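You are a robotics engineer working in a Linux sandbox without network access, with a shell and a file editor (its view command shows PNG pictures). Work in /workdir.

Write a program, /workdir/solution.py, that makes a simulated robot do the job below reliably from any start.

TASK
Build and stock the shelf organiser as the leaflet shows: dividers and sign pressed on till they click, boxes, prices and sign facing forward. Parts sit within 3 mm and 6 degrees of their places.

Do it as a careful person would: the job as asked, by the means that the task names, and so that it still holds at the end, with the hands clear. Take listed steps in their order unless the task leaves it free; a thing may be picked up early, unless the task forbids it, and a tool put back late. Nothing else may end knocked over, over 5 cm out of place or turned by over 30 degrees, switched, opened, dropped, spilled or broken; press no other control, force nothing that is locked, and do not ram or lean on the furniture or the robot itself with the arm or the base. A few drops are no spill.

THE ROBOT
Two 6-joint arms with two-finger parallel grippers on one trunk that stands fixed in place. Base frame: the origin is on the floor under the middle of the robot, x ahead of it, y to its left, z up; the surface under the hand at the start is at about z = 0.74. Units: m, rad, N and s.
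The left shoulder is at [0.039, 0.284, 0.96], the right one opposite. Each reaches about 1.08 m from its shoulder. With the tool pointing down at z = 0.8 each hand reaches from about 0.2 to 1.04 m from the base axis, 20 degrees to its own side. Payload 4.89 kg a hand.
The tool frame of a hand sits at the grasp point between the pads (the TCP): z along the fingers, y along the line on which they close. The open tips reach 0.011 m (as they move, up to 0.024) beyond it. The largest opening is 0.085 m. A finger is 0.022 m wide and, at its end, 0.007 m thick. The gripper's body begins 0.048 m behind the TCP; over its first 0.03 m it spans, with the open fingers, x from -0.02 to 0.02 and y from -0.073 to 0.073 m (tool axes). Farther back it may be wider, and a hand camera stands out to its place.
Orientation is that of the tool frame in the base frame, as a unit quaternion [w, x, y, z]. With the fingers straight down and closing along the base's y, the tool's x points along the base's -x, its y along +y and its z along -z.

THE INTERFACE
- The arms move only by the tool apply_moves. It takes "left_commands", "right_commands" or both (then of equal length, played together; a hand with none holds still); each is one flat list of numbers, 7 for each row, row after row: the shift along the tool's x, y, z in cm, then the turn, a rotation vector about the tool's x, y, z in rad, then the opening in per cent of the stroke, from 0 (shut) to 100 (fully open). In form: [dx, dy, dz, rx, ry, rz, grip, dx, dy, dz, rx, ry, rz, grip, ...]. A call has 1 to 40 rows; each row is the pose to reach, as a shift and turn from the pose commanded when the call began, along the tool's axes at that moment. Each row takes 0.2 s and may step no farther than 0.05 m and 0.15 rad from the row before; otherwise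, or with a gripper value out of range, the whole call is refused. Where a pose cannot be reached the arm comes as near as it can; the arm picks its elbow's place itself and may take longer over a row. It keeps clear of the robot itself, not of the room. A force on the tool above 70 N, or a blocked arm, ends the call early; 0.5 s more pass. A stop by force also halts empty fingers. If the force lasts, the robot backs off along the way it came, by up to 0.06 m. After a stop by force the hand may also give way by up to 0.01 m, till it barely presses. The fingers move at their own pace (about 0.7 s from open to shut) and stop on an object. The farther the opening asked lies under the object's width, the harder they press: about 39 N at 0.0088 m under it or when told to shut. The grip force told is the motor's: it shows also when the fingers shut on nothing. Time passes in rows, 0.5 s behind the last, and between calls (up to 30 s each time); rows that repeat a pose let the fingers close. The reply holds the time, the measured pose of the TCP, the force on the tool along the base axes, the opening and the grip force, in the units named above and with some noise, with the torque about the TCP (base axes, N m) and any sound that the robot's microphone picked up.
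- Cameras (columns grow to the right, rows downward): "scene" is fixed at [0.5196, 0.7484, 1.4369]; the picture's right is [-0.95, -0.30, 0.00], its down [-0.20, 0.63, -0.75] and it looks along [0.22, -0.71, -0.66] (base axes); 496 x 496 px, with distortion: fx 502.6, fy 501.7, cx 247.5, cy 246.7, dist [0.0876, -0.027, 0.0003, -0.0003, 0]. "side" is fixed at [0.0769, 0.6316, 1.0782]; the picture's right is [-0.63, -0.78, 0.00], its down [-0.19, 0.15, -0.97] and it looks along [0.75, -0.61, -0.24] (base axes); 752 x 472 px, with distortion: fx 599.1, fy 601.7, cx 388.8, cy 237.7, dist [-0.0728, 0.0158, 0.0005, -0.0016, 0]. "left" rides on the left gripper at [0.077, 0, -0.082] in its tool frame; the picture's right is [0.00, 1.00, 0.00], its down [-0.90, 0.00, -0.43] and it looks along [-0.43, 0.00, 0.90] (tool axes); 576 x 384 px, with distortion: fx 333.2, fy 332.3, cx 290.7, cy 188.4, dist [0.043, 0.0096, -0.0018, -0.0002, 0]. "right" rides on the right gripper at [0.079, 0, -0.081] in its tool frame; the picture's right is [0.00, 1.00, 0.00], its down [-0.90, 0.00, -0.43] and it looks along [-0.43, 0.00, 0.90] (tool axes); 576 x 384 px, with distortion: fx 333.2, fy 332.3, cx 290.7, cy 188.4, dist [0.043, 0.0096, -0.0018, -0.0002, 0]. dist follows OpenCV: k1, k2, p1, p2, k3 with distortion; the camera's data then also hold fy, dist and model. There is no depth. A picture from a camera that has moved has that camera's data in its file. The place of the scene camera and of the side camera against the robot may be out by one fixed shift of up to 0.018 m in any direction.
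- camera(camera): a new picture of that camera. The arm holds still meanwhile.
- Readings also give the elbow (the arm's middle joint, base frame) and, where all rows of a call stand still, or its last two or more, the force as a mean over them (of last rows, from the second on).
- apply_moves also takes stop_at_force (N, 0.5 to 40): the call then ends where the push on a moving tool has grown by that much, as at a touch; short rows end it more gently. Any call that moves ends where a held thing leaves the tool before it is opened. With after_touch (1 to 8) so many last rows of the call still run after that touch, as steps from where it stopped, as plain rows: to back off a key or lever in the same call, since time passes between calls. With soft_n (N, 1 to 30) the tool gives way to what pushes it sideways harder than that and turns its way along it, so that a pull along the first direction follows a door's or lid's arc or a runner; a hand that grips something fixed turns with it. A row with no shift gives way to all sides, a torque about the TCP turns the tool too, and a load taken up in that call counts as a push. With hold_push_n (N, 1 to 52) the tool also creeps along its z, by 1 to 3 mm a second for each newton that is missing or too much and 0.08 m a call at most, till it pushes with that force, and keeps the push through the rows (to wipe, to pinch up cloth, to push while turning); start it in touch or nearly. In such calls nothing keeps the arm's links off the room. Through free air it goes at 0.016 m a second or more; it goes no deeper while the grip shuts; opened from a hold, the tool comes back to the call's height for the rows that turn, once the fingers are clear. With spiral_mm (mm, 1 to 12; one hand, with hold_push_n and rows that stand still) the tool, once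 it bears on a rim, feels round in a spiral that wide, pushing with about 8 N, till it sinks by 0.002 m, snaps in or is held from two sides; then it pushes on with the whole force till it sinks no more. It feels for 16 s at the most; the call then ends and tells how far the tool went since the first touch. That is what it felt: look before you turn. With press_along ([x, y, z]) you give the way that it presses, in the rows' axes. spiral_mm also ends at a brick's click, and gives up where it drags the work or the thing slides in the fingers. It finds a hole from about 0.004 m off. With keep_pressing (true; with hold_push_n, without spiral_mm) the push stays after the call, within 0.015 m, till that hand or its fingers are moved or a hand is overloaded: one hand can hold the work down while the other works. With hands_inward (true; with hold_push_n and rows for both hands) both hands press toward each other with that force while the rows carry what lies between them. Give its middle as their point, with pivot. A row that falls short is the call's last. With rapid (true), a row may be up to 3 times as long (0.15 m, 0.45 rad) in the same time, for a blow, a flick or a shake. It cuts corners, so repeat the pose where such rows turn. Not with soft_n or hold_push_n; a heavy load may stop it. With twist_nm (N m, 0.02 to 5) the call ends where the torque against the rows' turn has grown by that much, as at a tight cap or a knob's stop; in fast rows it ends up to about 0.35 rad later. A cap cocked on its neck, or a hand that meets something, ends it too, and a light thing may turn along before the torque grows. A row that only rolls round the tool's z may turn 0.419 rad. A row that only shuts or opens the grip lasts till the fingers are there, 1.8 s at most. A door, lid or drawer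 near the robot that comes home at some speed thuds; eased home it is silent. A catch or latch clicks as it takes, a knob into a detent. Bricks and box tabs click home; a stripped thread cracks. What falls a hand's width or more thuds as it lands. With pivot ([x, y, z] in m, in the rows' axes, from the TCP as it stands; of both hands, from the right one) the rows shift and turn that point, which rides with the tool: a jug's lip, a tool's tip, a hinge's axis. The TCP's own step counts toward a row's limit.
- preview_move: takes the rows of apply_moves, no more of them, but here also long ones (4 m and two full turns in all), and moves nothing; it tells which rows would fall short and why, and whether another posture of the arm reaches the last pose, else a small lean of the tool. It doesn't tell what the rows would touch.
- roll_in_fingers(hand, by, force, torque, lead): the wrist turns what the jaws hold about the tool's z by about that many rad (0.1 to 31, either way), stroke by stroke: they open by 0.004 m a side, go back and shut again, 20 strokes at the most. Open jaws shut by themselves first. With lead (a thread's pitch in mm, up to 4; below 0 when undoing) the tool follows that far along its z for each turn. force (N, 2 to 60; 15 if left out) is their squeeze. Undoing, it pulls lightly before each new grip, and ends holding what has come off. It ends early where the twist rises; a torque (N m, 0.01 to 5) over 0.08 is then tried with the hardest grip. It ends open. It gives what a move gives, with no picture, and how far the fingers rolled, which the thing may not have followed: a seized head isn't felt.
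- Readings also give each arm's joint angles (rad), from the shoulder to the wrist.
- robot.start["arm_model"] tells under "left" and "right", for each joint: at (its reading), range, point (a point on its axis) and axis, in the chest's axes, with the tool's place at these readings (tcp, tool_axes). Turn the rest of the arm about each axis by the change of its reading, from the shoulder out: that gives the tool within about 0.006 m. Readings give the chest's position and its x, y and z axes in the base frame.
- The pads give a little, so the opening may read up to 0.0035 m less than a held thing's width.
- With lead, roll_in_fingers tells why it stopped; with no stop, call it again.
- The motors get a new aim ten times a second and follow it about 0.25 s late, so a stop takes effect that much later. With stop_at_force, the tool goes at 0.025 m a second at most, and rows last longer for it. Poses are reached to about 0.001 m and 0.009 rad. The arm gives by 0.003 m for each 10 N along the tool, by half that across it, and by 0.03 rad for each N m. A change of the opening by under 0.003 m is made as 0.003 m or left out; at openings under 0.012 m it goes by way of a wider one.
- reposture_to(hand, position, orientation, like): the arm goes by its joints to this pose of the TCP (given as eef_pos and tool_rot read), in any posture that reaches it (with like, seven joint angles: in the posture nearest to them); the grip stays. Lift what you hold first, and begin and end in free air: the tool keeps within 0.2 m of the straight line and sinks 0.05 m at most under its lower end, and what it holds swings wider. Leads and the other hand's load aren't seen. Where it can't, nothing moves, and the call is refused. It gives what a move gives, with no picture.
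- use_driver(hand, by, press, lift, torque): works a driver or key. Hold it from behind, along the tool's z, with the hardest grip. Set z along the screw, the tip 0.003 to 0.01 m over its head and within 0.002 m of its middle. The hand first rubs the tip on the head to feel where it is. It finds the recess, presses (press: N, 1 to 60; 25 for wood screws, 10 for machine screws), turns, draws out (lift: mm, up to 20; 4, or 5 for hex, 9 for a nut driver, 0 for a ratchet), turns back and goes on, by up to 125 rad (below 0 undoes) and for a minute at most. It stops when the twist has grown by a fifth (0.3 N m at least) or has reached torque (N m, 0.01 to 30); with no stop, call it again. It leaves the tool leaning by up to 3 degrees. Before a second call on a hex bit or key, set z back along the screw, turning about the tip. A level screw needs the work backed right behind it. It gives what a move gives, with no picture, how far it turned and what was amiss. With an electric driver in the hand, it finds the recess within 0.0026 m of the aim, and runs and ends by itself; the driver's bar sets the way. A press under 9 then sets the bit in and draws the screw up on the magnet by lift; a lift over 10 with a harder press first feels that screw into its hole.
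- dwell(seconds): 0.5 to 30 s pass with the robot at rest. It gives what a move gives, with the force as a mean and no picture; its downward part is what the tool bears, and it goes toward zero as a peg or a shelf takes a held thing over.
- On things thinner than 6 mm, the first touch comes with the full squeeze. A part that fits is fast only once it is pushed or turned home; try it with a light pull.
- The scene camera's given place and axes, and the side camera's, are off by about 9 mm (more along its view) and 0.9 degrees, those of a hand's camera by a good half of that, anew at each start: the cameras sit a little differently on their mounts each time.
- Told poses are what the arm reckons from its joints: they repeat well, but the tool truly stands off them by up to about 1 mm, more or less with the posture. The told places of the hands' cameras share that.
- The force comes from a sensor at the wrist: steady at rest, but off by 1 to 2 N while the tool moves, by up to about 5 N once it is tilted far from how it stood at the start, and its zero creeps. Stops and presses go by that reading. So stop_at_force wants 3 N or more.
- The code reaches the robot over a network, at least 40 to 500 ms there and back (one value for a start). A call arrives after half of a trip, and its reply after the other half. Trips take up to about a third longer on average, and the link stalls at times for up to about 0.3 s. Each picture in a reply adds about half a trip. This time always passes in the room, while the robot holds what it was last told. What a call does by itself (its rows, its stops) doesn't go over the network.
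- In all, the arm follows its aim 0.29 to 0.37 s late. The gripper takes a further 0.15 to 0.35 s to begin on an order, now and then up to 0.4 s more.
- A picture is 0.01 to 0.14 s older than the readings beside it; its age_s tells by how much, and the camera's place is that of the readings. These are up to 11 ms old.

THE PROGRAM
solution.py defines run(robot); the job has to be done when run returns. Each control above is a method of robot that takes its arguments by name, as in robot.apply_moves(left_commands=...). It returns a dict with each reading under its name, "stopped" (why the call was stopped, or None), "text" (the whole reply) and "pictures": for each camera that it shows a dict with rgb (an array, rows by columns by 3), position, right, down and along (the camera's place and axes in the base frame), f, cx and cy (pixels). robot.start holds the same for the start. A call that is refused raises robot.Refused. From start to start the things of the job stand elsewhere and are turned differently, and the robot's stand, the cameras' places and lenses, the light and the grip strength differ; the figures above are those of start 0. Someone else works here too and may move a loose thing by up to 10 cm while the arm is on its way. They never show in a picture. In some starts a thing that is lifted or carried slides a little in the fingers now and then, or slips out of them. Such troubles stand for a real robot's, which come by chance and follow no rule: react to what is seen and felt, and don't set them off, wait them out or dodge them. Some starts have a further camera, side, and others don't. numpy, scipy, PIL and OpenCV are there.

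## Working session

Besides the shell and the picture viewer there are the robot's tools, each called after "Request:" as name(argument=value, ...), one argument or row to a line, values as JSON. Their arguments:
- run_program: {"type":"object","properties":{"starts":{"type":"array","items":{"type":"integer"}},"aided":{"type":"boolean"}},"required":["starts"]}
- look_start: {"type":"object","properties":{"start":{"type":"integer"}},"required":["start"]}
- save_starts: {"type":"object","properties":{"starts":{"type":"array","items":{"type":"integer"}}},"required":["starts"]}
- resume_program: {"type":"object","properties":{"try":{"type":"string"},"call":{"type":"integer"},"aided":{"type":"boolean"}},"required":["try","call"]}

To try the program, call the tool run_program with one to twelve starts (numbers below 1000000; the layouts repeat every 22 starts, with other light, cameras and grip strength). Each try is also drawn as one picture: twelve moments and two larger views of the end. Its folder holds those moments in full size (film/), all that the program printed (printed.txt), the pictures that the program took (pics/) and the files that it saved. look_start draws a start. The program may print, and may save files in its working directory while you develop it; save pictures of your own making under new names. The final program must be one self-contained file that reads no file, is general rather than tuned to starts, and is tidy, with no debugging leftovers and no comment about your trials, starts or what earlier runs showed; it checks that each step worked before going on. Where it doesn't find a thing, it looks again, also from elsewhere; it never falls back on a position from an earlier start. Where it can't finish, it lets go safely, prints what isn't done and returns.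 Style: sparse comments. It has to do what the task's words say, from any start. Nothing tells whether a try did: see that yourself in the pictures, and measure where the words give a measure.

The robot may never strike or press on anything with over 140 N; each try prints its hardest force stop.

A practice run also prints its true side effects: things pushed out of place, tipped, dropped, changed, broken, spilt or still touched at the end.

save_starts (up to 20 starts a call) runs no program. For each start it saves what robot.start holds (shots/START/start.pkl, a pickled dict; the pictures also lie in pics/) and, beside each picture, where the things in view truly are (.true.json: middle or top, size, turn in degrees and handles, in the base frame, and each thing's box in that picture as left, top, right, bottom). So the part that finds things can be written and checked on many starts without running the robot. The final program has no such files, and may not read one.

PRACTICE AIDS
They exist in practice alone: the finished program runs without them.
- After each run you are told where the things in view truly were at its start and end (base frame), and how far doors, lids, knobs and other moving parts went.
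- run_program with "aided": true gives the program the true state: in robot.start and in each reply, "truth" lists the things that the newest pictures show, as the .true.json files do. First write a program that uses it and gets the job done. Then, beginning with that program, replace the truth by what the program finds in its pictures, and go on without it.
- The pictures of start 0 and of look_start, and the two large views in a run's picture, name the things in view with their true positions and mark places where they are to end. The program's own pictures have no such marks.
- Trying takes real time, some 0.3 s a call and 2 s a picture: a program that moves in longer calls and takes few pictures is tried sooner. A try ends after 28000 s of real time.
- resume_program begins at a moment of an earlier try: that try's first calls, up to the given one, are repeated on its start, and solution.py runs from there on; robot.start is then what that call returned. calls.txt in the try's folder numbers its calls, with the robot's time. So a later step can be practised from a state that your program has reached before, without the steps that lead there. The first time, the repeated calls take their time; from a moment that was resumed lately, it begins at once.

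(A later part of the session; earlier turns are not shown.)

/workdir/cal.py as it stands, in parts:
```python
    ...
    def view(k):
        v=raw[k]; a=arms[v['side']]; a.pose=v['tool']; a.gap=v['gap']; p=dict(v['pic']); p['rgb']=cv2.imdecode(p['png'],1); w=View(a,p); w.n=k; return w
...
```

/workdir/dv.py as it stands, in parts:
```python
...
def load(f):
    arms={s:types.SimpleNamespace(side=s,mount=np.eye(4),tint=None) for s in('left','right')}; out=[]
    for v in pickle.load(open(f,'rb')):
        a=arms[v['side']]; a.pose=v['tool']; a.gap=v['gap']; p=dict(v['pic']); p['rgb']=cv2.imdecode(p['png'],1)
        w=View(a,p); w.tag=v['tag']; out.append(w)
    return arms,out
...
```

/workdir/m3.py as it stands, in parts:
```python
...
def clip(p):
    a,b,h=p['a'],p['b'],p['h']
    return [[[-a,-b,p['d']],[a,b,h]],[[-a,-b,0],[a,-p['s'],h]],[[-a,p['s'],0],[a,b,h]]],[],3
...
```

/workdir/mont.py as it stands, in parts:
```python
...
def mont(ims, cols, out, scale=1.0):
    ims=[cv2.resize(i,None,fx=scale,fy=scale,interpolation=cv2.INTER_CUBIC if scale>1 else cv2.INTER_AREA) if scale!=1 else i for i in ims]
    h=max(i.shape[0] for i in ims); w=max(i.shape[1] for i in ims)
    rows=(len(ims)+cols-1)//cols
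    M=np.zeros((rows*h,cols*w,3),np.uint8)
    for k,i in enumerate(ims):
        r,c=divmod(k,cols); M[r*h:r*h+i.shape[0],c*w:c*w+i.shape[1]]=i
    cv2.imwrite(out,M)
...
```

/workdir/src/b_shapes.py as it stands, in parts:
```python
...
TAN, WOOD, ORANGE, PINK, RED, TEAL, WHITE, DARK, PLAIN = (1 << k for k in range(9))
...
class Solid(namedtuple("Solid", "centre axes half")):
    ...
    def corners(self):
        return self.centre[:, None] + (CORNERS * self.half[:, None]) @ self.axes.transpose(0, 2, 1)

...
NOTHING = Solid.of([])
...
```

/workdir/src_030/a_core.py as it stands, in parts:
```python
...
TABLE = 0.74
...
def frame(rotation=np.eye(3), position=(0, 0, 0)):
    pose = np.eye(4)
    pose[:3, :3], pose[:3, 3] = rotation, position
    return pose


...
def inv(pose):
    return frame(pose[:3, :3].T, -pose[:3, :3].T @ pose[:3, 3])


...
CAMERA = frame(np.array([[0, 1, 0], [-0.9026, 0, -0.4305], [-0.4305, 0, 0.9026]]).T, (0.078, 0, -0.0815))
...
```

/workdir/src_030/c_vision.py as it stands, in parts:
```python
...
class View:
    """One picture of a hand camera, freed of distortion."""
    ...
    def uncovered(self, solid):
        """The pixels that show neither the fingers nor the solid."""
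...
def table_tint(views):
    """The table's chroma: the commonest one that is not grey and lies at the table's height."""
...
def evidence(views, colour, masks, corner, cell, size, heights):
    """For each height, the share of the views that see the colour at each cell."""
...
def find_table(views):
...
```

View /workdir/tmp/a.png

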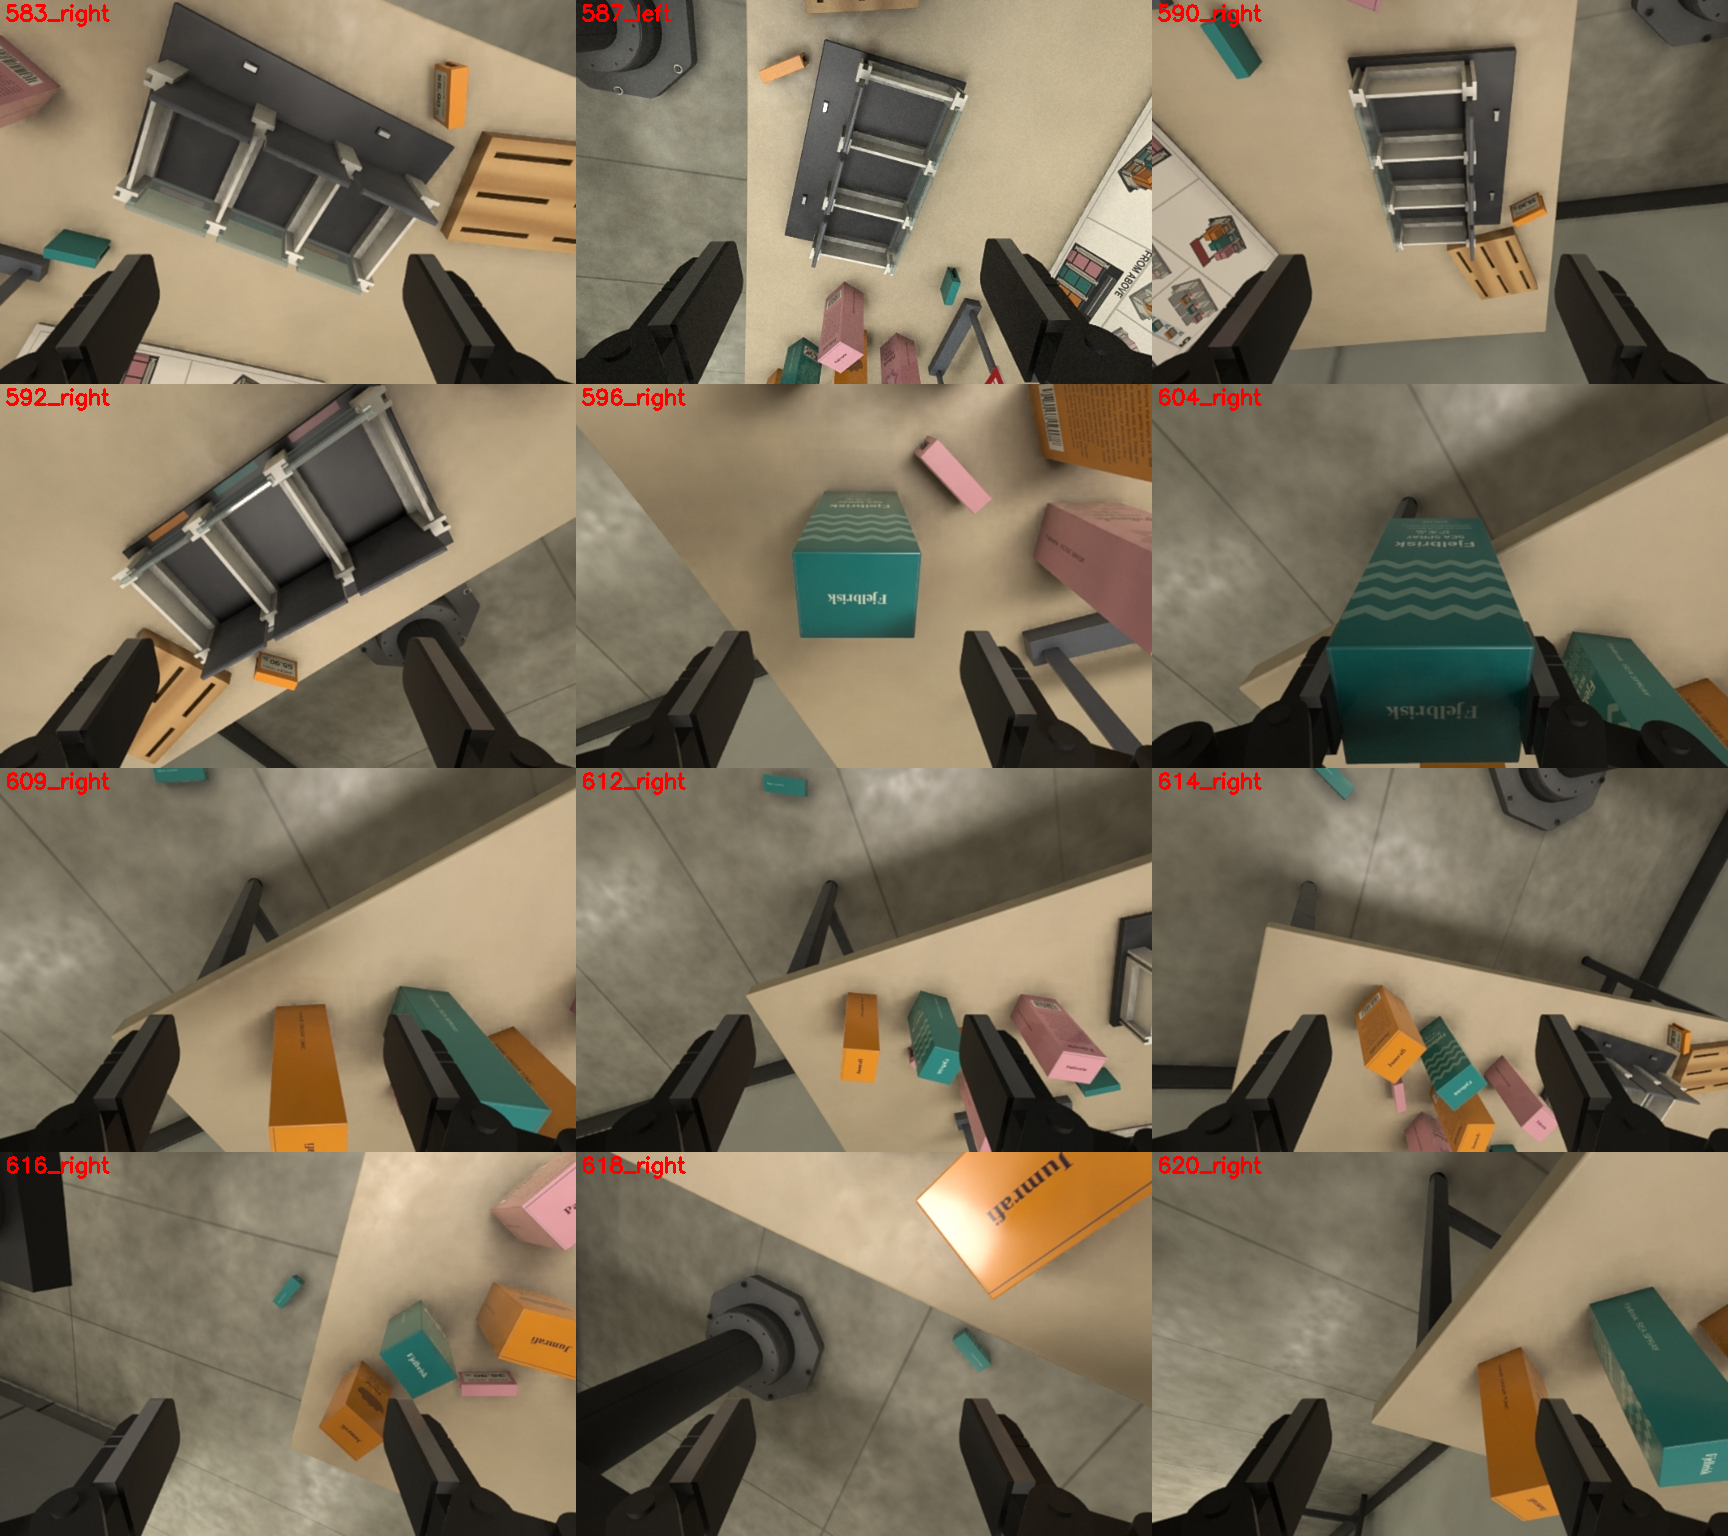

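```bash
cd /workdir; cat src/e_scene.py
```

```text
# ---------------------------------------------------------------- the table and what is on it

SURVEY = ((0.62, 0.6), (0.82, 0.6), (0.82, 0.35), (0.62, 0.35), (0.62, 0.1), (0.8, 0.1))
OFFSETS = ((0, 0), (-0.07, -0.1), (0.04, 0.08))
# Rounds of a search: the offset of a fresh overview, if any; how far off to look; the score that will do.
SEARCH = ((None, 0.38, SURE), (None, 0.24, 0.7), (None, 0.3, 0.62), (None, 0.24, PLAUSIBLE), (OFFSETS[0], 0.3, 0.7),
          (None, 0.24, PLAUSIBLE), (OFFSETS[1], 0.3, PLAUSIBLE), (OFFSETS[2], 0.3, PLAUSIBLE))
FARTHEST = 1.18
PARKED = shift(0.55, 0.6, 1.1) @ DOWN
KIT = [(LEAFLET, WHITE | DARK | ORANGE | PINK | TEAL, 1), (SIGN, DARK | RED, 1), (RACK, WOOD, 1),
       *((BOX, colour, 2) for colour in LANES), (DIVIDER, WHITE, 4), *((CLIP, colour, 1) for colour in LANES)]
VANTAGES = np.array([[looking_at((0, 0, 0), azimuth, elevation, distance, roll) for roll in range(0, 360, 45)]
                     for azimuth in range(0, 360, 20) for elevation in (30, 45, 62, 80)
                     for distance in (0.22, 0.3, 0.42)])


class Scene:
    def __init__(self, robot):
        self.robot = robot
        self.arms = {side: Arm(robot, side) for side in SIDES}
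        self.table = Solid.of([(450, 1500, -900, 900, 700, TABLE / MM)])
        self.base = Part(BASE, DARK)
        self.parts = [self.base]
        self.shunned, self.prepared = [], False
        self.chance = np.random.default_rng(0)

    def all(self, *shapes):
        return [part for part in self.parts if part.shape in shapes]

    def riders(self, carrier):
        return [part for part in self.parts if part.carrier is carrier]

    def put(self, carrier, pose):
        carrier.pose = pose
        for part in self.riders(carrier):
            part.pose = pose @ part.place

    def others(self, *parts):
        return solid_of(part for part in self.parts if part.pose is not None and part not in parts)

    def obstacles(self, *parts):
        return Solid.join([self.others(*parts), self.table])

    def partner(self, arm):
        return next(other for other in self.arms.values() if other is not arm)

    def park(self, arm):
        parked = mirrored(arm.side, PARKED)
        if apart(arm.pose, parked)[0] > 0.02:
            self.move(arm, parked)

    def travel(self, arm, tool):
        """Parks the other hand and takes this one to the pose."""
        try:
            self.park(self.partner(arm))
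        except Blocked:
            self.park(arm)
            self.park(self.partner(arm))
        self.move(arm, tool)

    def move(self, arm, tool, reserved=NOTHING):
        """Takes the hand to the pose, round everything that is known."""
        joints, stretch = inverse_kinematics(arm.side, tool)
        other = self.partner(arm)
        moving = Solid.join([hand(arm.gap)] + ([arm.held.shape.solid.at(arm.hold)] if arm.held else []))
        fixed = Solid.join([self.obstacles(arm.held), body(other.side, other.pose, other.gap).grown(0.02), reserved])
        waypoints = reachable(joints, stretch) and route(arm.side, arm.joints, joints, moving, fixed)
        if not waypoints:
            raise Blocked(f"the {arm.side} hand has no free way")
        if arm.follow(waypoints):
            raise Trouble(f"the {arm.side} hand was stopped on its way")

    def lift_clear(self, arm):
        """Raises a hand above whatever may stand on the table."""
        height = TABLE + 0.23 - arm.pose[2, 3]
        if height > 0.01:
            with suppress(Blocked):
                self.move(arm, forward_kinematics(arm.side, raised(arm.side, arm.joints, height))[0])

    def snap(self, arm):
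        return View(arm, self.robot.camera(camera=arm.side)["pictures"][arm.side])

    def views_from(self, arm, tools):
        views = []
        for tool in tools:
            if reachable(*inverse_kinematics(arm.side, tool)):
                self.travel(arm, tool)
                views.append(self.snap(arm))
        return views

    def overview(self, offset):
        return [view for arm in self.arms.values() for view in self.views_from(
            arm, [mirrored(arm.side, shift(x + offset[0], y + offset[1], 1.08) @ DOWN) for x, y in SURVEY])]

    def look(self, target, merit, earlier=(), busy=None, reserved=NOTHING):
        """A picture of the target from the best place that a hand can get to, away from the earlier ones.

        A busy arm stays where it is, and the reserved space is left to it. None if there is no such place.
        """
        arms = [arm for arm in self.arms.values() if arm is not busy]
        tools = shift(target) @ VANTAGES
        eyes = (tools[:, 0] @ CAMERA)[:, :3, 3]
        merits = np.array([merit(eye) for eye in eyes], float)
        for view in earlier:
            merits *= np.clip(norm(eyes - view.camera[:3, 3], axis=1) / 0.25, 0, 1)
        scores = np.array([merits[:, None] / (8 + strain(arm.side, tools)) for arm in arms])
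        fixed = Solid.join([self.obstacles(), reserved])
        for index in np.argsort(-scores, axis=None)[:np.count_nonzero(scores > 0)]:
            which, *vantage = np.unravel_index(index, scores.shape)
            arm, tool = arms[which], tools[tuple(vantage)]
            if room(arm.side, inverse_kinematics(arm.side, tool[None])[0], hand(STROKE), fixed)[0] > 0.019:
                try:
                    self.move(arm, tool, reserved) if busy else self.travel(arm, tool)
                except Blocked:
                    continue
                if arm.gap < 0.06 and not arm.held:
                    arm.grip(STROKE)
                return self.snap(arm)
        return None

    def sight_base(self, offset):
        """Finds the table and the base, and calibrates the cameras on the fingers and the base; gives the views."""
        views, stills = self.overview(offset), {}
        for arm in self.arms.values():
            own = [view for view in views if view.arm is arm]
            arm.mount = np.eye(4)
            stills[arm], arm.tint = pad_view(arm, own), table_tint(own)
        self.table, self.base.pose = find_table(views), None
        found = search(self.base, views, self.others(), self.table, self.area(0.08), [UPRIGHT])
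        if not found:
            raise Trouble("the base is not in sight")
        self.base.pose = found[0][1].pose
        facing(self.base, views, self.others(self.base))
        for arm in self.arms.values():
            way = self.base.middle - mirrored(arm.side, shift(SHOULDER))[:3, 3]
            heading = np.degrees(np.arctan2(way[1], way[0]))
            views += self.views_from(arm, [looking_at(self.base.middle, heading + azimuth, 55, 0.42, roll)
                                           for azimuth, roll in ((-35, -70), (0, -100), (0, 0), (0, 100), (35, 70))])
            if calibrate(arm, self.base, [view for view in views if view.arm is arm], stills[arm]) < PLAUSIBLE:
                raise Trouble("the base does not show as it should")
        self.table = find_table(views)
        return views

    def survey(self):
        """Finds every part, and which way it faces."""
        for offset in OFFSETS:
            try:
                views = self.sight_base(offset)
                break
            except Trouble as trouble:
                print(f"{trouble}; looking again")
        else:
            raise Lost("the base is not to be found")
        for shape, colour, count in KIT:
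            parts = [Part(shape, colour) for _ in range(count)]
            area = self.area(0.12, np.inf) if shape is LEAFLET else self.area()
            rests = shape.rests[:2 if shape is DIVIDER else 1]
            found = search(parts[0], views, self.others(), self.table, area, rests, count)
            self.parts += parts
            for part, (score, guess) in itertools.zip_longest(parts, found, fillvalue=(0, None)):
                part.pose, part.unsure = guess.pose if score > 0.3 else None, score < 0.65 and shape is not LEAFLET
            if shape is RACK:
                self.fill_rack(parts[0], views)
        self.parts = [part for part in self.parts if part.shape is not LEAFLET or part.pose is not None]
        for part in self.all(*MOVABLE):
            if part.unsure:
                part.forget()
                part.unsure = False
                with suppress(Trouble):
                    self.find(part)
            elif part.pose is not None:
                fit(part, best_views(part, views, self.others(part)), self.others(part), sliding(3, 3))
                self.face(part, views)

    def area(self, margin=0.0, farthest=FARTHEST):
        corners = self.table.corners()[0, :, :2]
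        return corners.min(0) + margin, np.minimum(corners.max(0) - margin, (farthest, np.inf))

    def inset(self, points):
        """How far the points keep within the table's edges."""
        return (self.table.half[0] - abs(self.table.local(points)[0]))[:, :2].min()

    def fill_rack(self, rack, views):
        """Puts the grey stops on the side of the rack that shows more grey."""
        def greyness(pose):
            return sum(hue(Part(BACK_STOP, DARK, pose @ slot), views, self.others()) for slot in SLOTS[:3])

        if rack.pose is None:
            self.find(rack)
        for k, slot in enumerate(SLOTS):
            stop = Part(BACK_STOP if k < 3 else FRONT_STOP, GREY)
            stop.carrier, stop.place = rack, slot
            self.parts.append(stop)
        self.put(rack, max(rack.pose, rack.pose @ spin(Z, 180), key=greyness))
        stops = self.riders(rack)
        others = self.others(rack, *stops)
        fit(rack, best_views(rack, views, others), others, sliding(3, 2), riders=stops)

    def face(self, part, views):
        """Makes sure which way the part's front looks, if its marks can be seen."""
        if not part.shape.marks:
            return
        points, normal, _ = part.shape.marks[0]
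        others, closer = self.others(part), []
        cover = Solid.join([others.grown(3 * MM), self.table.grown(-MM)])

        def merit(eye):
            sights = [(apply(rival.pose, points), rival.pose[:3, :3] @ normal) for rival in flipped(part)]
            return max((1 - cover.hides(mark, eye).mean()) * ((eye - mark[0]) @ out / norm(eye - mark[0]) - GLANCING)
                       / norm(eye - mark[0]) for mark, out in sights)

        while (lead := facing(part, views + closer, others)) < 25 and len(closer) < 3:
            view = self.look(part.middle, merit, closer)
            if view is None:
                break
            closer.append(view)
            fit(part, closer, others, sliding(3, 3))
        part.unsure = lead < 15

    def audit(self, views):
        """Forgets the loose parts that the views do not show where they were."""
        for part in self.all(RACK, *MOVABLE):
            if part.pose is not None and part.carrier is None:
                others, seen = self.others(part), part.at(part.pose)
                near = [view for view in views if norm(view.camera[:3, 3] - part.middle) < 0.55]
                if sum(map(len, outlines([part], near, others))) > 150 and support(part, near, others) < 0.6:
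                    fit(seen, near, others, sliding(4, 4))
                    note("audit", seen, near, part.pose, None, part, likeness(seen, near, others))
                    if likeness(seen, near, others) < 0.4:
                        part.forget()

    def find(self, part):
        """Looks for a part round where it was last, then all over the table."""
        for rider in self.riders(part):
            rider.pose = None
        for arm in self.arms.values():
            self.lift_clear(arm)
        spots = [apply(pose, part.shape.centre) for pose in part.trail]
        target = origin = next((spot for spot in spots[::-1] if norm((spot - spots[0])[:2]) < 0.15), None)
        views = []
        for offset, distance, enough in SEARCH:
            if offset:
                found = search(part, self.overview(offset), self.others(), self.table, self.area(), part.shape.rests)
                target, views = found[0][1].middle if found else origin, []
            if target is None:
                continue
            target = np.r_[target[:2], min(target[2], TABLE + 0.05)]
            views = self.circle(target, max(distance, 2.5 * part.shape.radius), views)
            self.audit(views)
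            score, guess = self.locate(part, views, target)
            note("found", guess, views, target, score)
            if score > enough:
                self.put(part, guess.pose)
                self.face(part, views)
                return
            if score > 0.45 and (score > PLAUSIBLE or norm(guess.middle - target) > 0.03):
                target = guess.middle
            elif origin is not None:
                target = origin
        raise Lost(f"the {part} is not to be found")

    def circle(self, target, distance, views):
        """The views and three more of the target, from about that distance."""
        cover = self.others()
        points = target + 0.03 * np.array([Z, X + Z / 2, Y + Z / 2, Z / 2 - X, Z / 2 - Y])

        def merit(eye):
            sight = eye - target
            fitness = np.exp(-((norm(sight) - distance) / 0.12) ** 2 - ((sight[2] / norm(sight) - 0.85) / 0.35) ** 2)
            return fitness * (1.1 - cover.hides(points, eye).mean())

        for _ in range(3):
            views = views + list(filter(None, [self.look(target, merit, views)]))
        return views

    def locate(self, part, views, target):
        """The likeliest pose of a part near the target, with its score."""
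        shape, others = part.shape, self.others()
        sketches = [Sketch(view, [other for other in self.parts if other.pose is not None]) for view in views]
        area = np.clip([target[:2] - 0.2, target[:2] + 0.2], *self.area())
        guesses = [guess for _, guess in search(part, views, others, self.table, area, shape.rests)]
        for pose in self.haunts(part):
            guesses.append(part.at(pose))
            reach = np.r_[3 * MM, 3 * MM, 3 * MM * (shape not in (BASE, RACK)), rad([7 * (shape in STOPS), 0, 3])]
            fit(guesses[-1], views, others, reach, pose if shape in STOPS else None)
        found = [(credit(guess, sketches, others), guess) for guess in guesses]
        if shape not in (BASE, RACK, LEAFLET):
            score, guess = trace(part, sketches, others, target)
            found.append((score - 0.03, guess and self.laid(guess, views)))
        found = [(score, guess) for score, guess in found if guess and guess.middle[0] < FARTHEST]
        score, guess = max(found, key=lambda entry: entry[0], default=(0, None))
        alike = [guess.pose @ flip for flip in shape.alike] if guess else []
        if guess and part.trail and shape is RACK:
            guess.pose = min(alike, key=lambda pose: apart(pose, part.trail[-1])[1])
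        elif guess and part.taken_at is not None and shape in STOPS and guess.pose[2, 2] < 0.7:
            guess.pose = min(alike, key=lambda pose: norm(pose[:3, 3] - part.taken_at) - pose[2, 1:3] @ (0.001, 0.1))
        return score, guess

    def haunts(self, part):
        """The poses in which a missing part is worth trying first."""
        poses = part.trail[-2:]
        if part.shape in STOPS:
            poses += [rack.pose @ slot for rack in self.all(RACK) if rack.pose is not None for slot in SLOTS]
        if self.base.pose is not None:
            poses += [self.base.pose @ step.place for step in STEPS if step.shape is part.shape]
        return poses

    def laid(self, part, views):
        """The part lying level on what is beneath it, or else touching the table, if the views bear that out."""
        shape, others = part.shape, self.others()
        pose, rest = max(itertools.product([part.pose @ flip for flip in shape.alike], shape.rests),
                         key=lambda pair: pair[0][2, :3] @ pair[1][2, :3])
        tilt = np.cross(pose[:3, :3] @ rest[2, :3], Z)
        level = shift(part.middle) @ frame(turn(tilt)) @ shift(-part.middle) @ pose
        lifts = np.array([shift(0, 0, height * MM) for height in np.arange(-5, 5, 0.25)])
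        free = gaps(shape.solid.grown(4 * MM * (abs(rest[2, :3]) - 1)).at(level), lifts, self.obstacles()) > 0
        sag = TABLE - apply(pose, shape.vertices)[:, 2].min()
        borne = norm(tilt) < 0.2 and free.any() and not free[0]
        for guess, plausible in ((part.at(lifts[free.argmax()] @ level), borne),
                                 (part.at(shift(0, 0, sag) @ pose), -5 * MM < sag < 0)):
            if plausible:
                fit(guess, views, others, sliding(2, 2))
                if likeness(guess, views, others) > likeness(part, views, others) - 0.12:
                    return guess
        return part.at(pose)

    def anchor(self, carrier, view, near, hands):
        """The pose of the base or the rack by this picture, if it shows it well enough near the point; else None."""
        rigid = [part for part in self.riders(carrier) if part.shape is DIVIDER]
        others = Solid.join([self.others(carrier, *rigid), hands])
        seen, *riders = group = [part.at(part.pose) for part in [carrier, *rigid]]
        fit(seen, [view], others, np.array([6 * MM, 6 * MM, 1.5 * MM, 0, 0, rad(1.5)]), shift(near), riders)
        agreement, doubt = support(seen, [view], others, riders), vagueness(group, view, others, shift(near))
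        note("base", seen, view, carrier.pose, None, agreement, doubt / MM, (seen.pose @ inv(carrier.pose) @ shift(near))[:3, 3] / MM - near / MM)
        return seen.pose if agreement > 0.6 and doubt < MM else None

    def anchored(self, carrier, views, near, arm=None):
        """The views that show the carrier, each set right by it; the arm's own view moves the carrier instead."""
        good = []
        for view in filter(None, views):
            hands = NOTHING if arm in (None, view.arm) else body(arm.side, arm.pose, arm.gap)
            pose = self.anchor(carrier, view, near, hands)
            if pose is not None:
                if view.arm is arm:
                    self.put(carrier, pose)
                view.told = carrier.pose @ inv(pose) @ view.told
                good.append(view)
        return good
```

```bash
cd /workdir; grep -n "def find_table" -A45 src/c_vision.py; cat runs/030_start66/pics/604_right.json; echo; cat runs/030_start66/pics/609_right.json; echo; grep -n "class View" -A75 src/c_vision.py
```

```text
549:def find_table(views):
550-    corner, cell = np.array([0.3, -1.2]), 0.006
551-    masks = [view.uncovered(NOTHING) for view in views]
552-    level = evidence(views, TAN, masks, corner, cell, (250, 400), [TABLE])[0]
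553-    tan = cv2.morphologyEx((level > 0.4).astype(np.uint8), cv2.MORPH_OPEN, np.ones((3, 3)))
554-    patches = [patch for patch in cv2.findContours(tan, cv2.RETR_EXTERNAL, cv2.CHAIN_APPROX_SIMPLE)[0]
555-               if cv2.contourArea(patch) * cell ** 2 > 0.01]
556-    if not patches:
557-        raise Trouble("the table is not in sight")
558-    centre, size, angle = cv2.minAreaRect(np.concatenate(patches))
559-    return Solid(np.r_[corner + cell * np.array(centre), TABLE - 0.02][None], spin(Z, angle)[None, :3, :3],
560-                 np.r_[cell * np.array(size) / 2, 0.02][None])
{"position": [0.5087, -0.4611, 0.9458], "right": [0.5048, 0.8632, -0.0032], "down": [0.7802, -0.4546, 0.4296], "along": [0.3694, -0.2193, -0.903], "f": 333.2, "cx": 290.7, "cy": 188.4, "fy": 332.3, "dist": [0.043, 0.0096, -0.0018, -0.0002, 0], "model": "radial", "age_s": 0.018}
{"position": [0.5073, -0.4634, 0.9904], "right": [0.4979, 0.8672, 0.0087], "down": [0.7821, -0.4532, 0.4276], "along": [0.3748, -0.2061, -0.904], "f": 333.2, "cx": 290.7, "cy": 188.4, "fy": 332.3, "dist": [0.043, 0.0096, -0.0018, -0.0002, 0], "model": "radial", "age_s": 0.035}
5:class View:
6-    """One picture of a hand camera, freed of distortion."""
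7-
8-    def __init__(self, arm, picture):
9-        self.arm, self.tool, self.fingers = arm, arm.pose, fingers(arm.gap).at(arm.pose)
10-        self.lens = np.array([[picture["f"], 0, picture["cx"]], [0, picture["fy"], picture["cy"]], [0, 0, 1]])
11-        axes = np.array([picture["right"], picture["down"], picture["along"]]).T
12-        self.told = frame(Rotation.from_matrix(axes).as_matrix(), picture["position"])
13-        height, width = picture["rgb"].shape[:2]
14-        u, v = cv2.initUndistortRectifyMap(self.lens, np.array(picture["dist"], float), None, self.lens,
15-                                           (width, height), cv2.CV_32FC1)
16-        self.inside = (u > 2) & (v > 2) & (u < width - 3) & (v < height - 3)
17-        self.image = cv2.GaussianBlur(cv2.remap(picture["rgb"].astype(np.float32), u, v, cv2.INTER_CUBIC,
18-                                                borderMode=cv2.BORDER_REPLICATE), (0, 0), 0.6)
19-
20-    @property
21-    def camera(self):
22-        return self.told @ self.arm.mount
23-
24-    @property
25-    def matrix(self):
26-        return self.lens @ inv(self.camera)[:3]
27-
28-    def project(self, points):
29-        matrix = self.matrix
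30-        rays = points @ matrix[:, :3].T + matrix[:, 3]
31-        depth = np.maximum(rays[..., 2:], 0.005)
32-        return rays[..., :2] / depth, depth
33-
34-    def chroma(self):
35-        red, green, blue = np.moveaxis(np.log(cv2.GaussianBlur(self.image, (0, 0), 0.7).clip(0) + 4), 2, 0)
36-        return red - green, (red + green) / 2 - blue, (red + green + blue) / 3
37-
38-    @cached_property
39-    def colours(self):
40-        """The colour classes of each pixel, taken against the table's colour."""
41-        red, yellow, light = self.chroma()
42-        red, yellow = red - self.arm.tint[0], yellow - self.arm.tint[1]
43-        rosy = red - 0.42 * yellow
44-        tan = (abs(yellow) < 0.08) & (abs(rosy) < 0.05)
45-        light -= np.percentile(light[tan], 70) if tan.mean() > 0.03 else np.percentile(light, 90)
46-        plain = (yellow < -0.05) & (abs(rosy) < 0.1)
47-        classes = {TAN: tan & (light > -0.7), WOOD: (yellow > 0.11) & (yellow < 0.5) & (abs(rosy) < 0.1),
48-                   ORANGE: (yellow > 0.2) & (rosy < 0.15), PINK: (rosy > 0.11) & (red < 0.48) & (yellow < 0.15),
49-                   RED: (red > 0.48) & (rosy > 0.3), TEAL: (red < -0.2) & (rosy < -0.13),
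50-                   WHITE: plain & (light > -0.35), DARK: (light < -0.5) & (yellow < 0.11) & (abs(rosy) < 0.12),
51-                   PLAIN: plain}
52-        return sum(mask * np.uint16(bit) for bit, mask in classes.items())
53-
54-    def uncovered(self, solid):
55-        """The pixels that show neither the fingers nor the solid."""
56-        mask = self.inside.astype(np.uint8)
57-        blocks = Solid.join([solid, self.fingers.grown(2 * MM)])
58-        for outline, depth in zip(*self.project(blocks.corners())):
59-            if depth.max() > 0.02:
60-                cv2.fillConvexPoly(mask, cv2.convexHull(outline.clip(-2e4, 2e4).round().astype(np.int32)), 0)
61-        return mask
62-
63-    def sees(self, points, solid):
64-        pixels, depth = self.project(points)
65-        seen = (depth[:, 0] > 0.02) & (pixels > 8).all(1) & (pixels < np.array(self.inside.shape[::-1]) - 9).all(1)
66-        seen[seen] = self.pick(self.inside, pixels[seen])
67-        if seen.any():
68-            blocks = Solid.join([solid.grown(-0.2 * MM), self.fingers.grown(1.5 * MM)])
69-            seen[seen] = ~blocks.hides(points[seen], self.camera[:3, 3])
70-        return seen
71-
72-    @staticmethod
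73-    def pick(image, pixels):
74-        return image[tuple(pixels.round().astype(int).T[::-1])]
75-
76-    def from_above(self, image, corner, cell, size, height):
77-        """The image as it falls on a level grid whose rows run along y."""
78-        plane = np.array([[cell, 0, corner[0]], [0, cell, corner[1]], [0, 0, height], [0, 0, 1]])
79-        matrix = self.matrix @ plane
80-        ahead = matrix[2, 0] * np.arange(size[0]) + matrix[2, 1] * np.arange(size[1])[:, None] + matrix[2, 2] > 0.03
```

```bash
cd /workdir; cat t10.py; cat dv.py; cat src/z_dev.py | head -70; ls runs
```

```text
"""state at a view -> job with a kinematic robot"""
from t6 import *
def at_view(run,k):
    raw=pickle.load(open(f'runs/{run}/views.pkl','rb')); st=raw[k]['state']
    job=Job(types.SimpleNamespace(start=None,Refused=KeyError))
    job.parts=[Part(SH[n],GREY if "stop" in n else c,p) for n,c,p,_ in st['parts']]
    for p,(_,_,_,place),(c,last,at,unsure) in zip(job.parts,st['parts'],st['more']):
        p.carrier,p.trail,p.taken_at,p.unsure=None if c is None else job.parts[c],last if isinstance(last,list) else [last]*(last is not None),at,unsure
        p.place=next((s.place for s in STEPS if place is not None and np.allclose(s.place,place,atol=1e-3)),place)
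    job.base=job.parts[0]; job.table=Solid(*st['table'])
    for s,a in job.arms.items(): a.mount,a.tint,a.opening,a.pose=st["arms"][s]; a.gap=a.opening
    return job,job.arms[raw[k]['side']]
if __name__=='__main__':
  for run,k,sh in(('013_start15',81,FRONT_STOP),('013_start12',128,SIGN)):
    job,arm=at_view(run,k); part=min(job.all(sh),key=lambda p:norm(p.middle-arm.pose[:3,3])); arm.held=part; arm.hold=inv(arm.pose)@part.pose; arm.gap=.005
    print(arm.side,arm.pose[:3].round(2),part.middle)
    down=.058 if sh is FRONT_STOP else .018
    tool=shift(0,0,-down)@arm.pose; tools=[arm.pose,tool,tool@shift(0,0,-.06)]
    reserved=Solid.join([body(arm.side,t,STROKE).grown(.03) for t in tools]); o=job.partner(arm)
    target=(part.middle+np.r_[part.middle[:2],TABLE])/2; T=shift(target)@VANTAGES
    s=strain(o.side,T); ok=np.isfinite(s); print('reach',ok.sum())
    for name,fx in(('obst',job.obstacles()),('res',Solid.join([job.obstacles(),reserved]))):
        r=room(o.side,inverse_kinematics(o.side,T[ok])[0],hand(STROKE),fx); print(name,(r>.019).sum())
    eyes=(T[ok]@CAMERA)[:,:3,3][r>.019]-part.middle; print(np.unique(eyes.round(2),axis=0)[:20].tolist())
    print(_sv if 0 else '', __import__('t6')._sv(job,arm,tools))
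import glob,pickle,time,sys,types
for f in sorted(glob.glob('src/[a-y]_*.py')): exec(compile(open(f).read(),f,'exec'))
def note(*a): pass
CLEAR=GREY; _pi=Part.__init__
def pi(s,shape,colour,pose=None): _pi(s,shape,GREY if shape in STOPS and colour==WHITE|DARK else colour,pose)
Part.__init__=pi
from mont import mont
from lay import truth
def load(f):
    arms={s:types.SimpleNamespace(side=s,mount=np.eye(4),tint=None) for s in('left','right')}; out=[]
    for v in pickle.load(open(f,'rb')):
        a=arms[v['side']]; a.pose=v['tool']; a.gap=v['gap']; p=dict(v['pic']); p['rgb']=cv2.imdecode(p['png'],1)
        w=View(a,p); w.tag=v['tag']; out.append(w)
    return arms,out
def draw(v,parts,sc=1.5,others=None):
    im=cv2.resize(np.uint8(v.image.clip(0,255)[...,::-1]),None,fx=sc,fy=sc,interpolation=cv2.INTER_CUBIC)
    for p in parts:
        o=Outline(p,v,solid_of(parts) if others is None else others)
        for u in o.pixels: cv2.circle(im,tuple(np.round((u+.5)*sc-.5).astype(int)),1 if sc>2 else 0,(0,255,0),-1)
    return im
PAL={TAN:(120,170,200),WOOD:(20,80,130),ORANGE:(0,140,255),PINK:(200,130,255),RED:(0,0,255),TEAL:(160,160,0),WHITE:(255,255,255),DARK:(60,0,0)}
def classes(v):
    im=np.full(v.image.shape,110,np.uint8)
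    for k,c in PAL.items(): im[v.colours&k>0]=c
    im[v.uncovered(Solid.of([]))==0]//=2
    return im
def yaw(T): return np.degrees(np.arctan2(T[1,0],T[0,0]))
def desc(T,shape): return f"{apply(T,shape.centre).round(4)} yaw {yaw(T):.1f} up {T[2,:3].round(2)}"
SH={s.name:s for s in(BASE,DIVIDER,BACK_STOP,FRONT_STOP,CLIP,BOX,SIGN,RACK,LEAFLET)}
def scene(s):
    arms,V=load(f'runs/009_start{s}/views.pkl'); cal,P,tb=pickle.load(open(f'tmp/parts{s}.pkl','rb'))
    for k,a in arms.items(): a.mount,a.tint=cal[k]
    return arms,V,[Part(SH[n],c,p) for n,c,p in P],Solid(*tb)
def loadrun(d,idx=None):
    raw=pickle.load(open(f'runs/{d}/views.pkl','rb')); out={}
    for k in (range(len(raw)) if idx is None else idx):
        v=raw[k]; st=v['state']; m,t=raw[-1]['state']['arms'][v['side']][:2]
        if st['arms'][v['side']][1] is not None and k>30: m=st['arms'][v['side']][0]
        a=types.SimpleNamespace(side=v['side'],mount=m,tint=t,pose=v['tool'],gap=v['gap']); p=dict(v['pic']); p['rgb']=cv2.imdecode(p['png'],1)
        w=View(a,p); w.parts=[]
        for n,c,pose,place in st['parts']:
            q=Part(SH[n],c,pose); q.place=place
            if pose is not None: w.parts.append(q)
        w.table=Solid(*st['table']); w.fits=[(f[0],Part(SH[f[1]],f[2],f[3]),f[4]) for f in v.get('fits',[])]; w.tolds=[f[-1] for f in v.get('fits',[])]; w.n=k; out[k]=w
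    return out
def rest_of(w,part,ref):
    c=[q for q in w.parts if q.shape is part.shape and q.colour==part.colour]
    me=min(c,key=lambda q:norm(q.middle-part.at(ref).middle)) if c else None
    return [q for q in w.parts if q is not me]
def delta(pose, ref, axes):
    R = axes[:3, :3]
    return f"{(R.T @ (pose[:3,3]-ref[:3,3]) / MM).round(1)}{np.degrees(R.T @ rotvec(pose[:3,:3] @ ref[:3,:3].T)).round(1)}"
np.set_printoptions(suppress=True, precision=4, linewidth=200)


# ---------------------------------------------------------------- dev hooks
import pickle, time, traceback, base64, zlib
DEV = dict(job=None, calls=0, n=0, views=[], t=0, truth=[], told=set(), steps=set(), drops={})
SHAPES = {s.name: s for s in (BASE, DIVIDER, BACK_STOP, FRONT_STOP, CLIP, BOX, SIGN, RACK, LEAFLET)}
np.set_printoptions(suppress=True, precision=4, linewidth=200)

def on_table(x, y, yaw):
    return frame(turn(Z * yaw), (x, y, TABLE))

def dump_state(job):
    return dict(parts=[(p.shape.name, p.colour, p.pose, p.place) for p in job.parts], table=tuple(job.table),
                more=[(p.carrier and job.parts.index(p.carrier), list(p.trail), p.taken_at, p.unsure) for p in job.parts],
                arms={k: (a.mount, a.tint, a.opening, a.pose) for k, a in job.arms.items()})

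def load_state(job, st):
    job.parts = [Part(SHAPES[n], GREY if "stop" in n else c, pose) for n, c, pose, _ in st['parts']]
    for p, (_, _, _, place), (c, last, at, unsure) in zip(job.parts, st['parts'], st['more']):
        p.carrier, p.trail, p.taken_at, p.unsure = None if c is None else job.parts[c], last if isinstance(last, list) else [last] * (last is not None), at, unsure
        p.place = next((s.place for s in STEPS if place is not None and np.allclose(s.place, place, atol=1e-3)), place)
    job.base = job.parts[0]; job.table = Solid(*st['table']); job.prepared = st.get('prepared', False)
    for k, a in job.arms.items(): a.mount, a.tint, a.opening = st['arms'][k][:3]

def delta(pose, ref, axes):
    R = axes[:3, :3]
    return f"{(R.T @ (pose[:3,3]-ref[:3,3]) / MM).round(1)}{np.degrees(R.T @ rotvec(pose[:3,:3] @ ref[:3,:3].T)).round(1)}"

def kin(t, p):
    return p.shape.name in t['name'] and COLOUR_NAMES.get(p.colour, '') in t['name']

def true_error(part):
    ts = [t for t in DEV['truth'] if kin(t, part)]; b = [t for t in DEV['truth'] if 'base' in t['name']]
    if not ts or not b or part.place is None: return ''
    t = min(ts, key=lambda t: norm(np.array(t['centre']) - part.middle)); B = DEV['job'].base.pose
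    e = B[:3, :3].T @ (np.array(t['centre']) - np.r_[b[0]['centre'][:2], TABLE]) - apply(part.place, part.shape.centre) + 0.2 * MM * Y * (part.shape is BOX)
    return f"TRUE {(e / MM).round(1)} yaw {(t['yaw'] - b[0]['yaw'] + 180) % 360 - 180} tilt {t['tilt']}"

def note(tag, *a):
    job = DEV['job']; head = f"[{DEV['calls']} {DEV['t']:.0f}s] {tag}"
    if tag == 'found':
        part, views, target, score = a
        print(head, *[f"v{v.n}" for v in views], part, part and part.middle.round(3), part and part.pose[2, :3].round(2), f"{score:.2f}")
        for v in views if part else (): DEV['views'][v.n].setdefault('fits', []).append((tag, part.shape.name, part.colour, part.pose, part.pose, v.told))
    elif tag in ('seen', 'hold', 'base', 'done', 'audit'):
        part, views, ref = a[:3]; axes = a[3] if a[3] is not None else ref
        views = views if isinstance(views, list) else [views]; c = shift(part.shape.centre)
        print(head, *[f"v{v.n}" for v in views], delta(part.pose @ c, ref @ c, axes) if tag != 'base' else a[-1].round(1),
              *[f"{x:.2f}" for x in a[4:] if isinstance(x, (float, np.floating))], f"{part} {true_error(a[4])}" if tag in ('done', 'audit') else '')
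        for v in views: DEV['views'][v.n].setdefault('fits', []).append((tag, part.shape.name, part.colour, part.pose, ref, v.told))
    elif tag == 'leg':
        print(head, a[0], a[0].middle.round(3), [(l.side[0], 'xyz'[abs(l.grasp.pose[:3,1]).argmax()] + f"{l.grasp.width*1e3:.0f}", (-l.grasp.pose[:3,2]).round(1).tolist(), l.station.pose[:2,3].round(2).tolist(), l.station.drop) for l in a[1]])
    else:
        print(head, *[(x.round(1) if isinstance(x, np.ndarray) else round(float(x), 4) if isinstance(x, (float, np.floating)) else 'force' if isinstance(x, str) and 'force on the tool changed' in x and len(x) < 250 else x) for x in a])

class Spy:
    def __init__(self, robot): self.r = robot; self.start = robot.start; self.Refused = robot.Refused
    def __getattr__(self, name):
        def call(**k):
            DEV['calls'] += 1; r = getattr(self.r, name)(**k); DEV['t'] = r.get('t', DEV['t'])
            if name != 'camera':
                rows = next((v for q, v in k.items() if q.endswith('_commands')), [])
                with open('replies.txt', 'a') as fh: fh.write(f"#{DEV['calls']} {[q for q in k]} n={len(rows)//7} last={rows[-7:]} {r['text']!r}\n")
            if name == 'camera':
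                DEV['pic'] = r['pictures'][k['camera']]; T = r.get('truth') or []; DEV['truth'] = T = T['things'] if isinstance(T, dict) else T
                job = DEV['job']
                for t in T if DEV.get('surveyed') else ():
                    c = np.array(t['centre']); ps = [p for p in job.parts if kin(t, p)]; key = (t['name'], *(c * 100).round())
                    if ps and all(p.pose is None or norm(p.middle - c) > 0.008 for p in ps) and key not in DEV['told']:
                        DEV['told'].add(key); print(f"[{DEV['calls']}]   ??", t['name'], t['centre'], t['yaw'], 'tilt', t['tilt'], 'known' if all(p.pose is not None for p in ps) else 'lost')
003_start2
004_start1
005_start1
006_start2
007_start2
008_start14
009_start0
009_start1
009_start10
009_start2
009_start3
009_start4
009_start5
009_start6
009_start7
009_start8
009_start9
010_start2
011_start11
011_start14
011_start16
011_start2
012_start12
012_start13
012_start15
012_start17
013_start12
013_start13
013_start15
013_start17
014_start18
015_start18
016_start0
016_start1
016_start19
016_start20
016_start21
016_start3
017_start1
018_start1
019_start23
019_start26
019_start27
019_start28
020_start29
020_start30
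020_start31
020_start32
021_start29
022_start32
023_start30
024_start29
025_start32
026_start33
026_start34
026_start35
026_start36
027_start40
027_start41
027_start42
027_start43
027_start44
027_start45
027_start46
027_start47
028_start48
028_start49
028_start50
028_start51
028_start52
028_start53
028_start54
028_start55
028_start56
028_start57
028_start58
028_start59
029_start37
029_start38
029_start39
029_start58
030_start60
030_start61
030_start62
030_start63
030_start64
030_start65
030_start66
030_start67
030_start68
030_start69
030_start70
030_start80
```

```bash
cd /workdir; export OMP_NUM_THREADS=1; grep -n "^def evidence" -A25 src/c_vision.py; grep -n "^def table_tint" -A14 src/c_vision.py; grep -n "^CAMERA" src/*.py; cat > tt.py <<'E'
from dv import *
import json,os
def pics(run,lo=1,hi=66):
    arms={s:types.SimpleNamespace(side=s,mount=np.eye(4),tint=None,gap=0.085) for s in('left','right')}; out=[]
    fs=sorted(glob.glob(f'runs/{run}/pics/*_*.png'),key=lambda f:int(os.path.basename(f).split('_')[0]))
    for f in fs:
        n,s=os.path.basename(f)[:-4].split('_')
        if s not in arms or not lo<=int(n)<=hi: continue
        p=json.load(open(f[:-4]+'.json')); p['rgb']=cv2.imread(f)[...,::-1]
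        a=arms[s]; ax=np.array([p['right'],p['down'],p['along']]).T
        a.pose=frame(Rotation.from_matrix(ax).as_matrix(),p['position'])@inv(CAMERA)
        v=View(a,p); v.n=int(n); out.append(v)
    return arms,out
def setup(run):
    arms,V=pics(run,1,130)
    V=V[:22]
    for a in arms.values(): a.tint=table_tint([v for v in V[:12] if v.arm is a])
    return arms,V
def show(V,t):
    corner, cell = np.array([0.3, -1.2]), 0.006
    masks = [view.uncovered(NOTHING) for view in V]
    level = evidence(V, TAN, masks, corner, cell, (250, 400), [TABLE])[0]
    im=cv2.cvtColor(np.uint8((level.clip(-1,1)+1)*127),cv2.COLOR_GRAY2BGR); im[level>0.4]=(150,200,230)
    im=cv2.resize(im,None,fx=2,fy=2,interpolation=cv2.INTER_NEAREST)
    c=t.corners()[0,:,:2]; h=cv2.convexHull(np.int32((c-corner)/cell*2+1))
    cv2.polylines(im,[h],True,(0,0,255),1); return im
if __name__=='__main__':
    arms,V=setup('030_start66'); print([v.n for v in V])
    ims=[]
    for W in (V[:12],V):
        t=find_table(W); print(np.unique(t.corners()[0,:,:2].round(3),axis=0).tolist()); ims.append(show(W,t))
    mont(ims,2,'tmp/a.png')
E
python3 tt.py
```

```text
342:def evidence(views, colour, masks, corner, cell, size, heights):
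343-    """For each height, the share of the views that see the colour at each cell."""
344-    total = np.zeros((len(heights), size[1], size[0], 2), np.float32)
345-    for view, mask in zip(views, masks):
346-        image = np.dstack([(view.colours & colour > 0) * mask, mask]).astype(np.float32)
347-        for level, height in zip(total, heights):
348-            level += view.from_above(image, corner, cell, size, height)
349-    return total[..., 0] / (total[..., 1] + 0.3)
350-
351-
352-def proposals(part, rest, views, masks, area, count):
353-    """Resting poses where the part's colour fills its shape and not the space round it."""
354-    shape = part.shape
355-    if shape in FOOTPRINTS and rest is shape.rests[0]:
356-        foot = Part(FOOTPRINTS[shape], part.colour)
357-        return [pose @ rest for pose in proposals(foot, UPRIGHT, views, masks, area, count)]
358-    cell = float(np.clip(shape.radius / 18, 3 * MM, 8 * MM))
359-    corner = np.array(area[0]) - shape.radius
360-    size = ((np.array(area[1]) + shape.radius - corner) / cell).astype(int)
361-    top = np.ptp(apply(rest, shape.vertices)[:, 2])
362-    heights = TABLE + np.r_[np.array([0.1, 0.4, 0.7, 0.97]) * top, top + 3 * cell]
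363-    levels = evidence(views, part.colour, masks, corner, cell, size, heights) ** 2
364-    span = int(shape.radius / cell) + 5
365-    steps = np.arange(-span, span + 1) * cell
366-    points = np.stack(np.meshgrid(heights, steps, steps, indexing="ij")[::-1], -1)
367-    best, yaws = np.full(size[::-1], -1.0), np.zeros(size[::-1])
94:def table_tint(views):
95-    """The table's chroma: the commonest one that is not grey and lies at the table's height."""
96-    samples = []
97-    for view in views:
98-        level = view.from_above(np.dstack(view.chroma()), (0.65, -0.5), 0.005, (80, 200), TABLE).reshape(-1, 3)
99-        samples.append(level[level[:, 2] > np.median(view.chroma()[2]), :2])
100-    samples = np.concatenate(samples)
101-    tint = np.median(samples, 0)
102-    for _ in range(5):
103-        tint = samples[norm(samples - tint, axis=1) < 0.05].mean(0)
104-    return tint
105-
106-
107-# ---------------------------------------------------------------- fitting parts to edges
108-
src/a_core.py:232:CAMERA = frame(np.array([[0, 1, 0], [-0.9026, 0, -0.4305], [-0.4305, 0, 0.9026]]).T, (0.078, 0, -0.0815))
src/a_core.py:233:CAMERA[:3, :3] = Rotation.from_matrix(CAMERA[:3, :3]).as_matrix()
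[4, 6, 9, 11, 14, 16, 20, 23, 25, 28, 30, 33, 37, 40, 42, 45, 48, 53, 55, 58, 60, 63]
[[0.522, -1.014], [0.522, 0.594], [1.326, -1.014], [1.326, 0.594]]
[[0.511, -1.003], [0.569, 0.625], [1.311, -1.032], [1.369, 0.596]]
```

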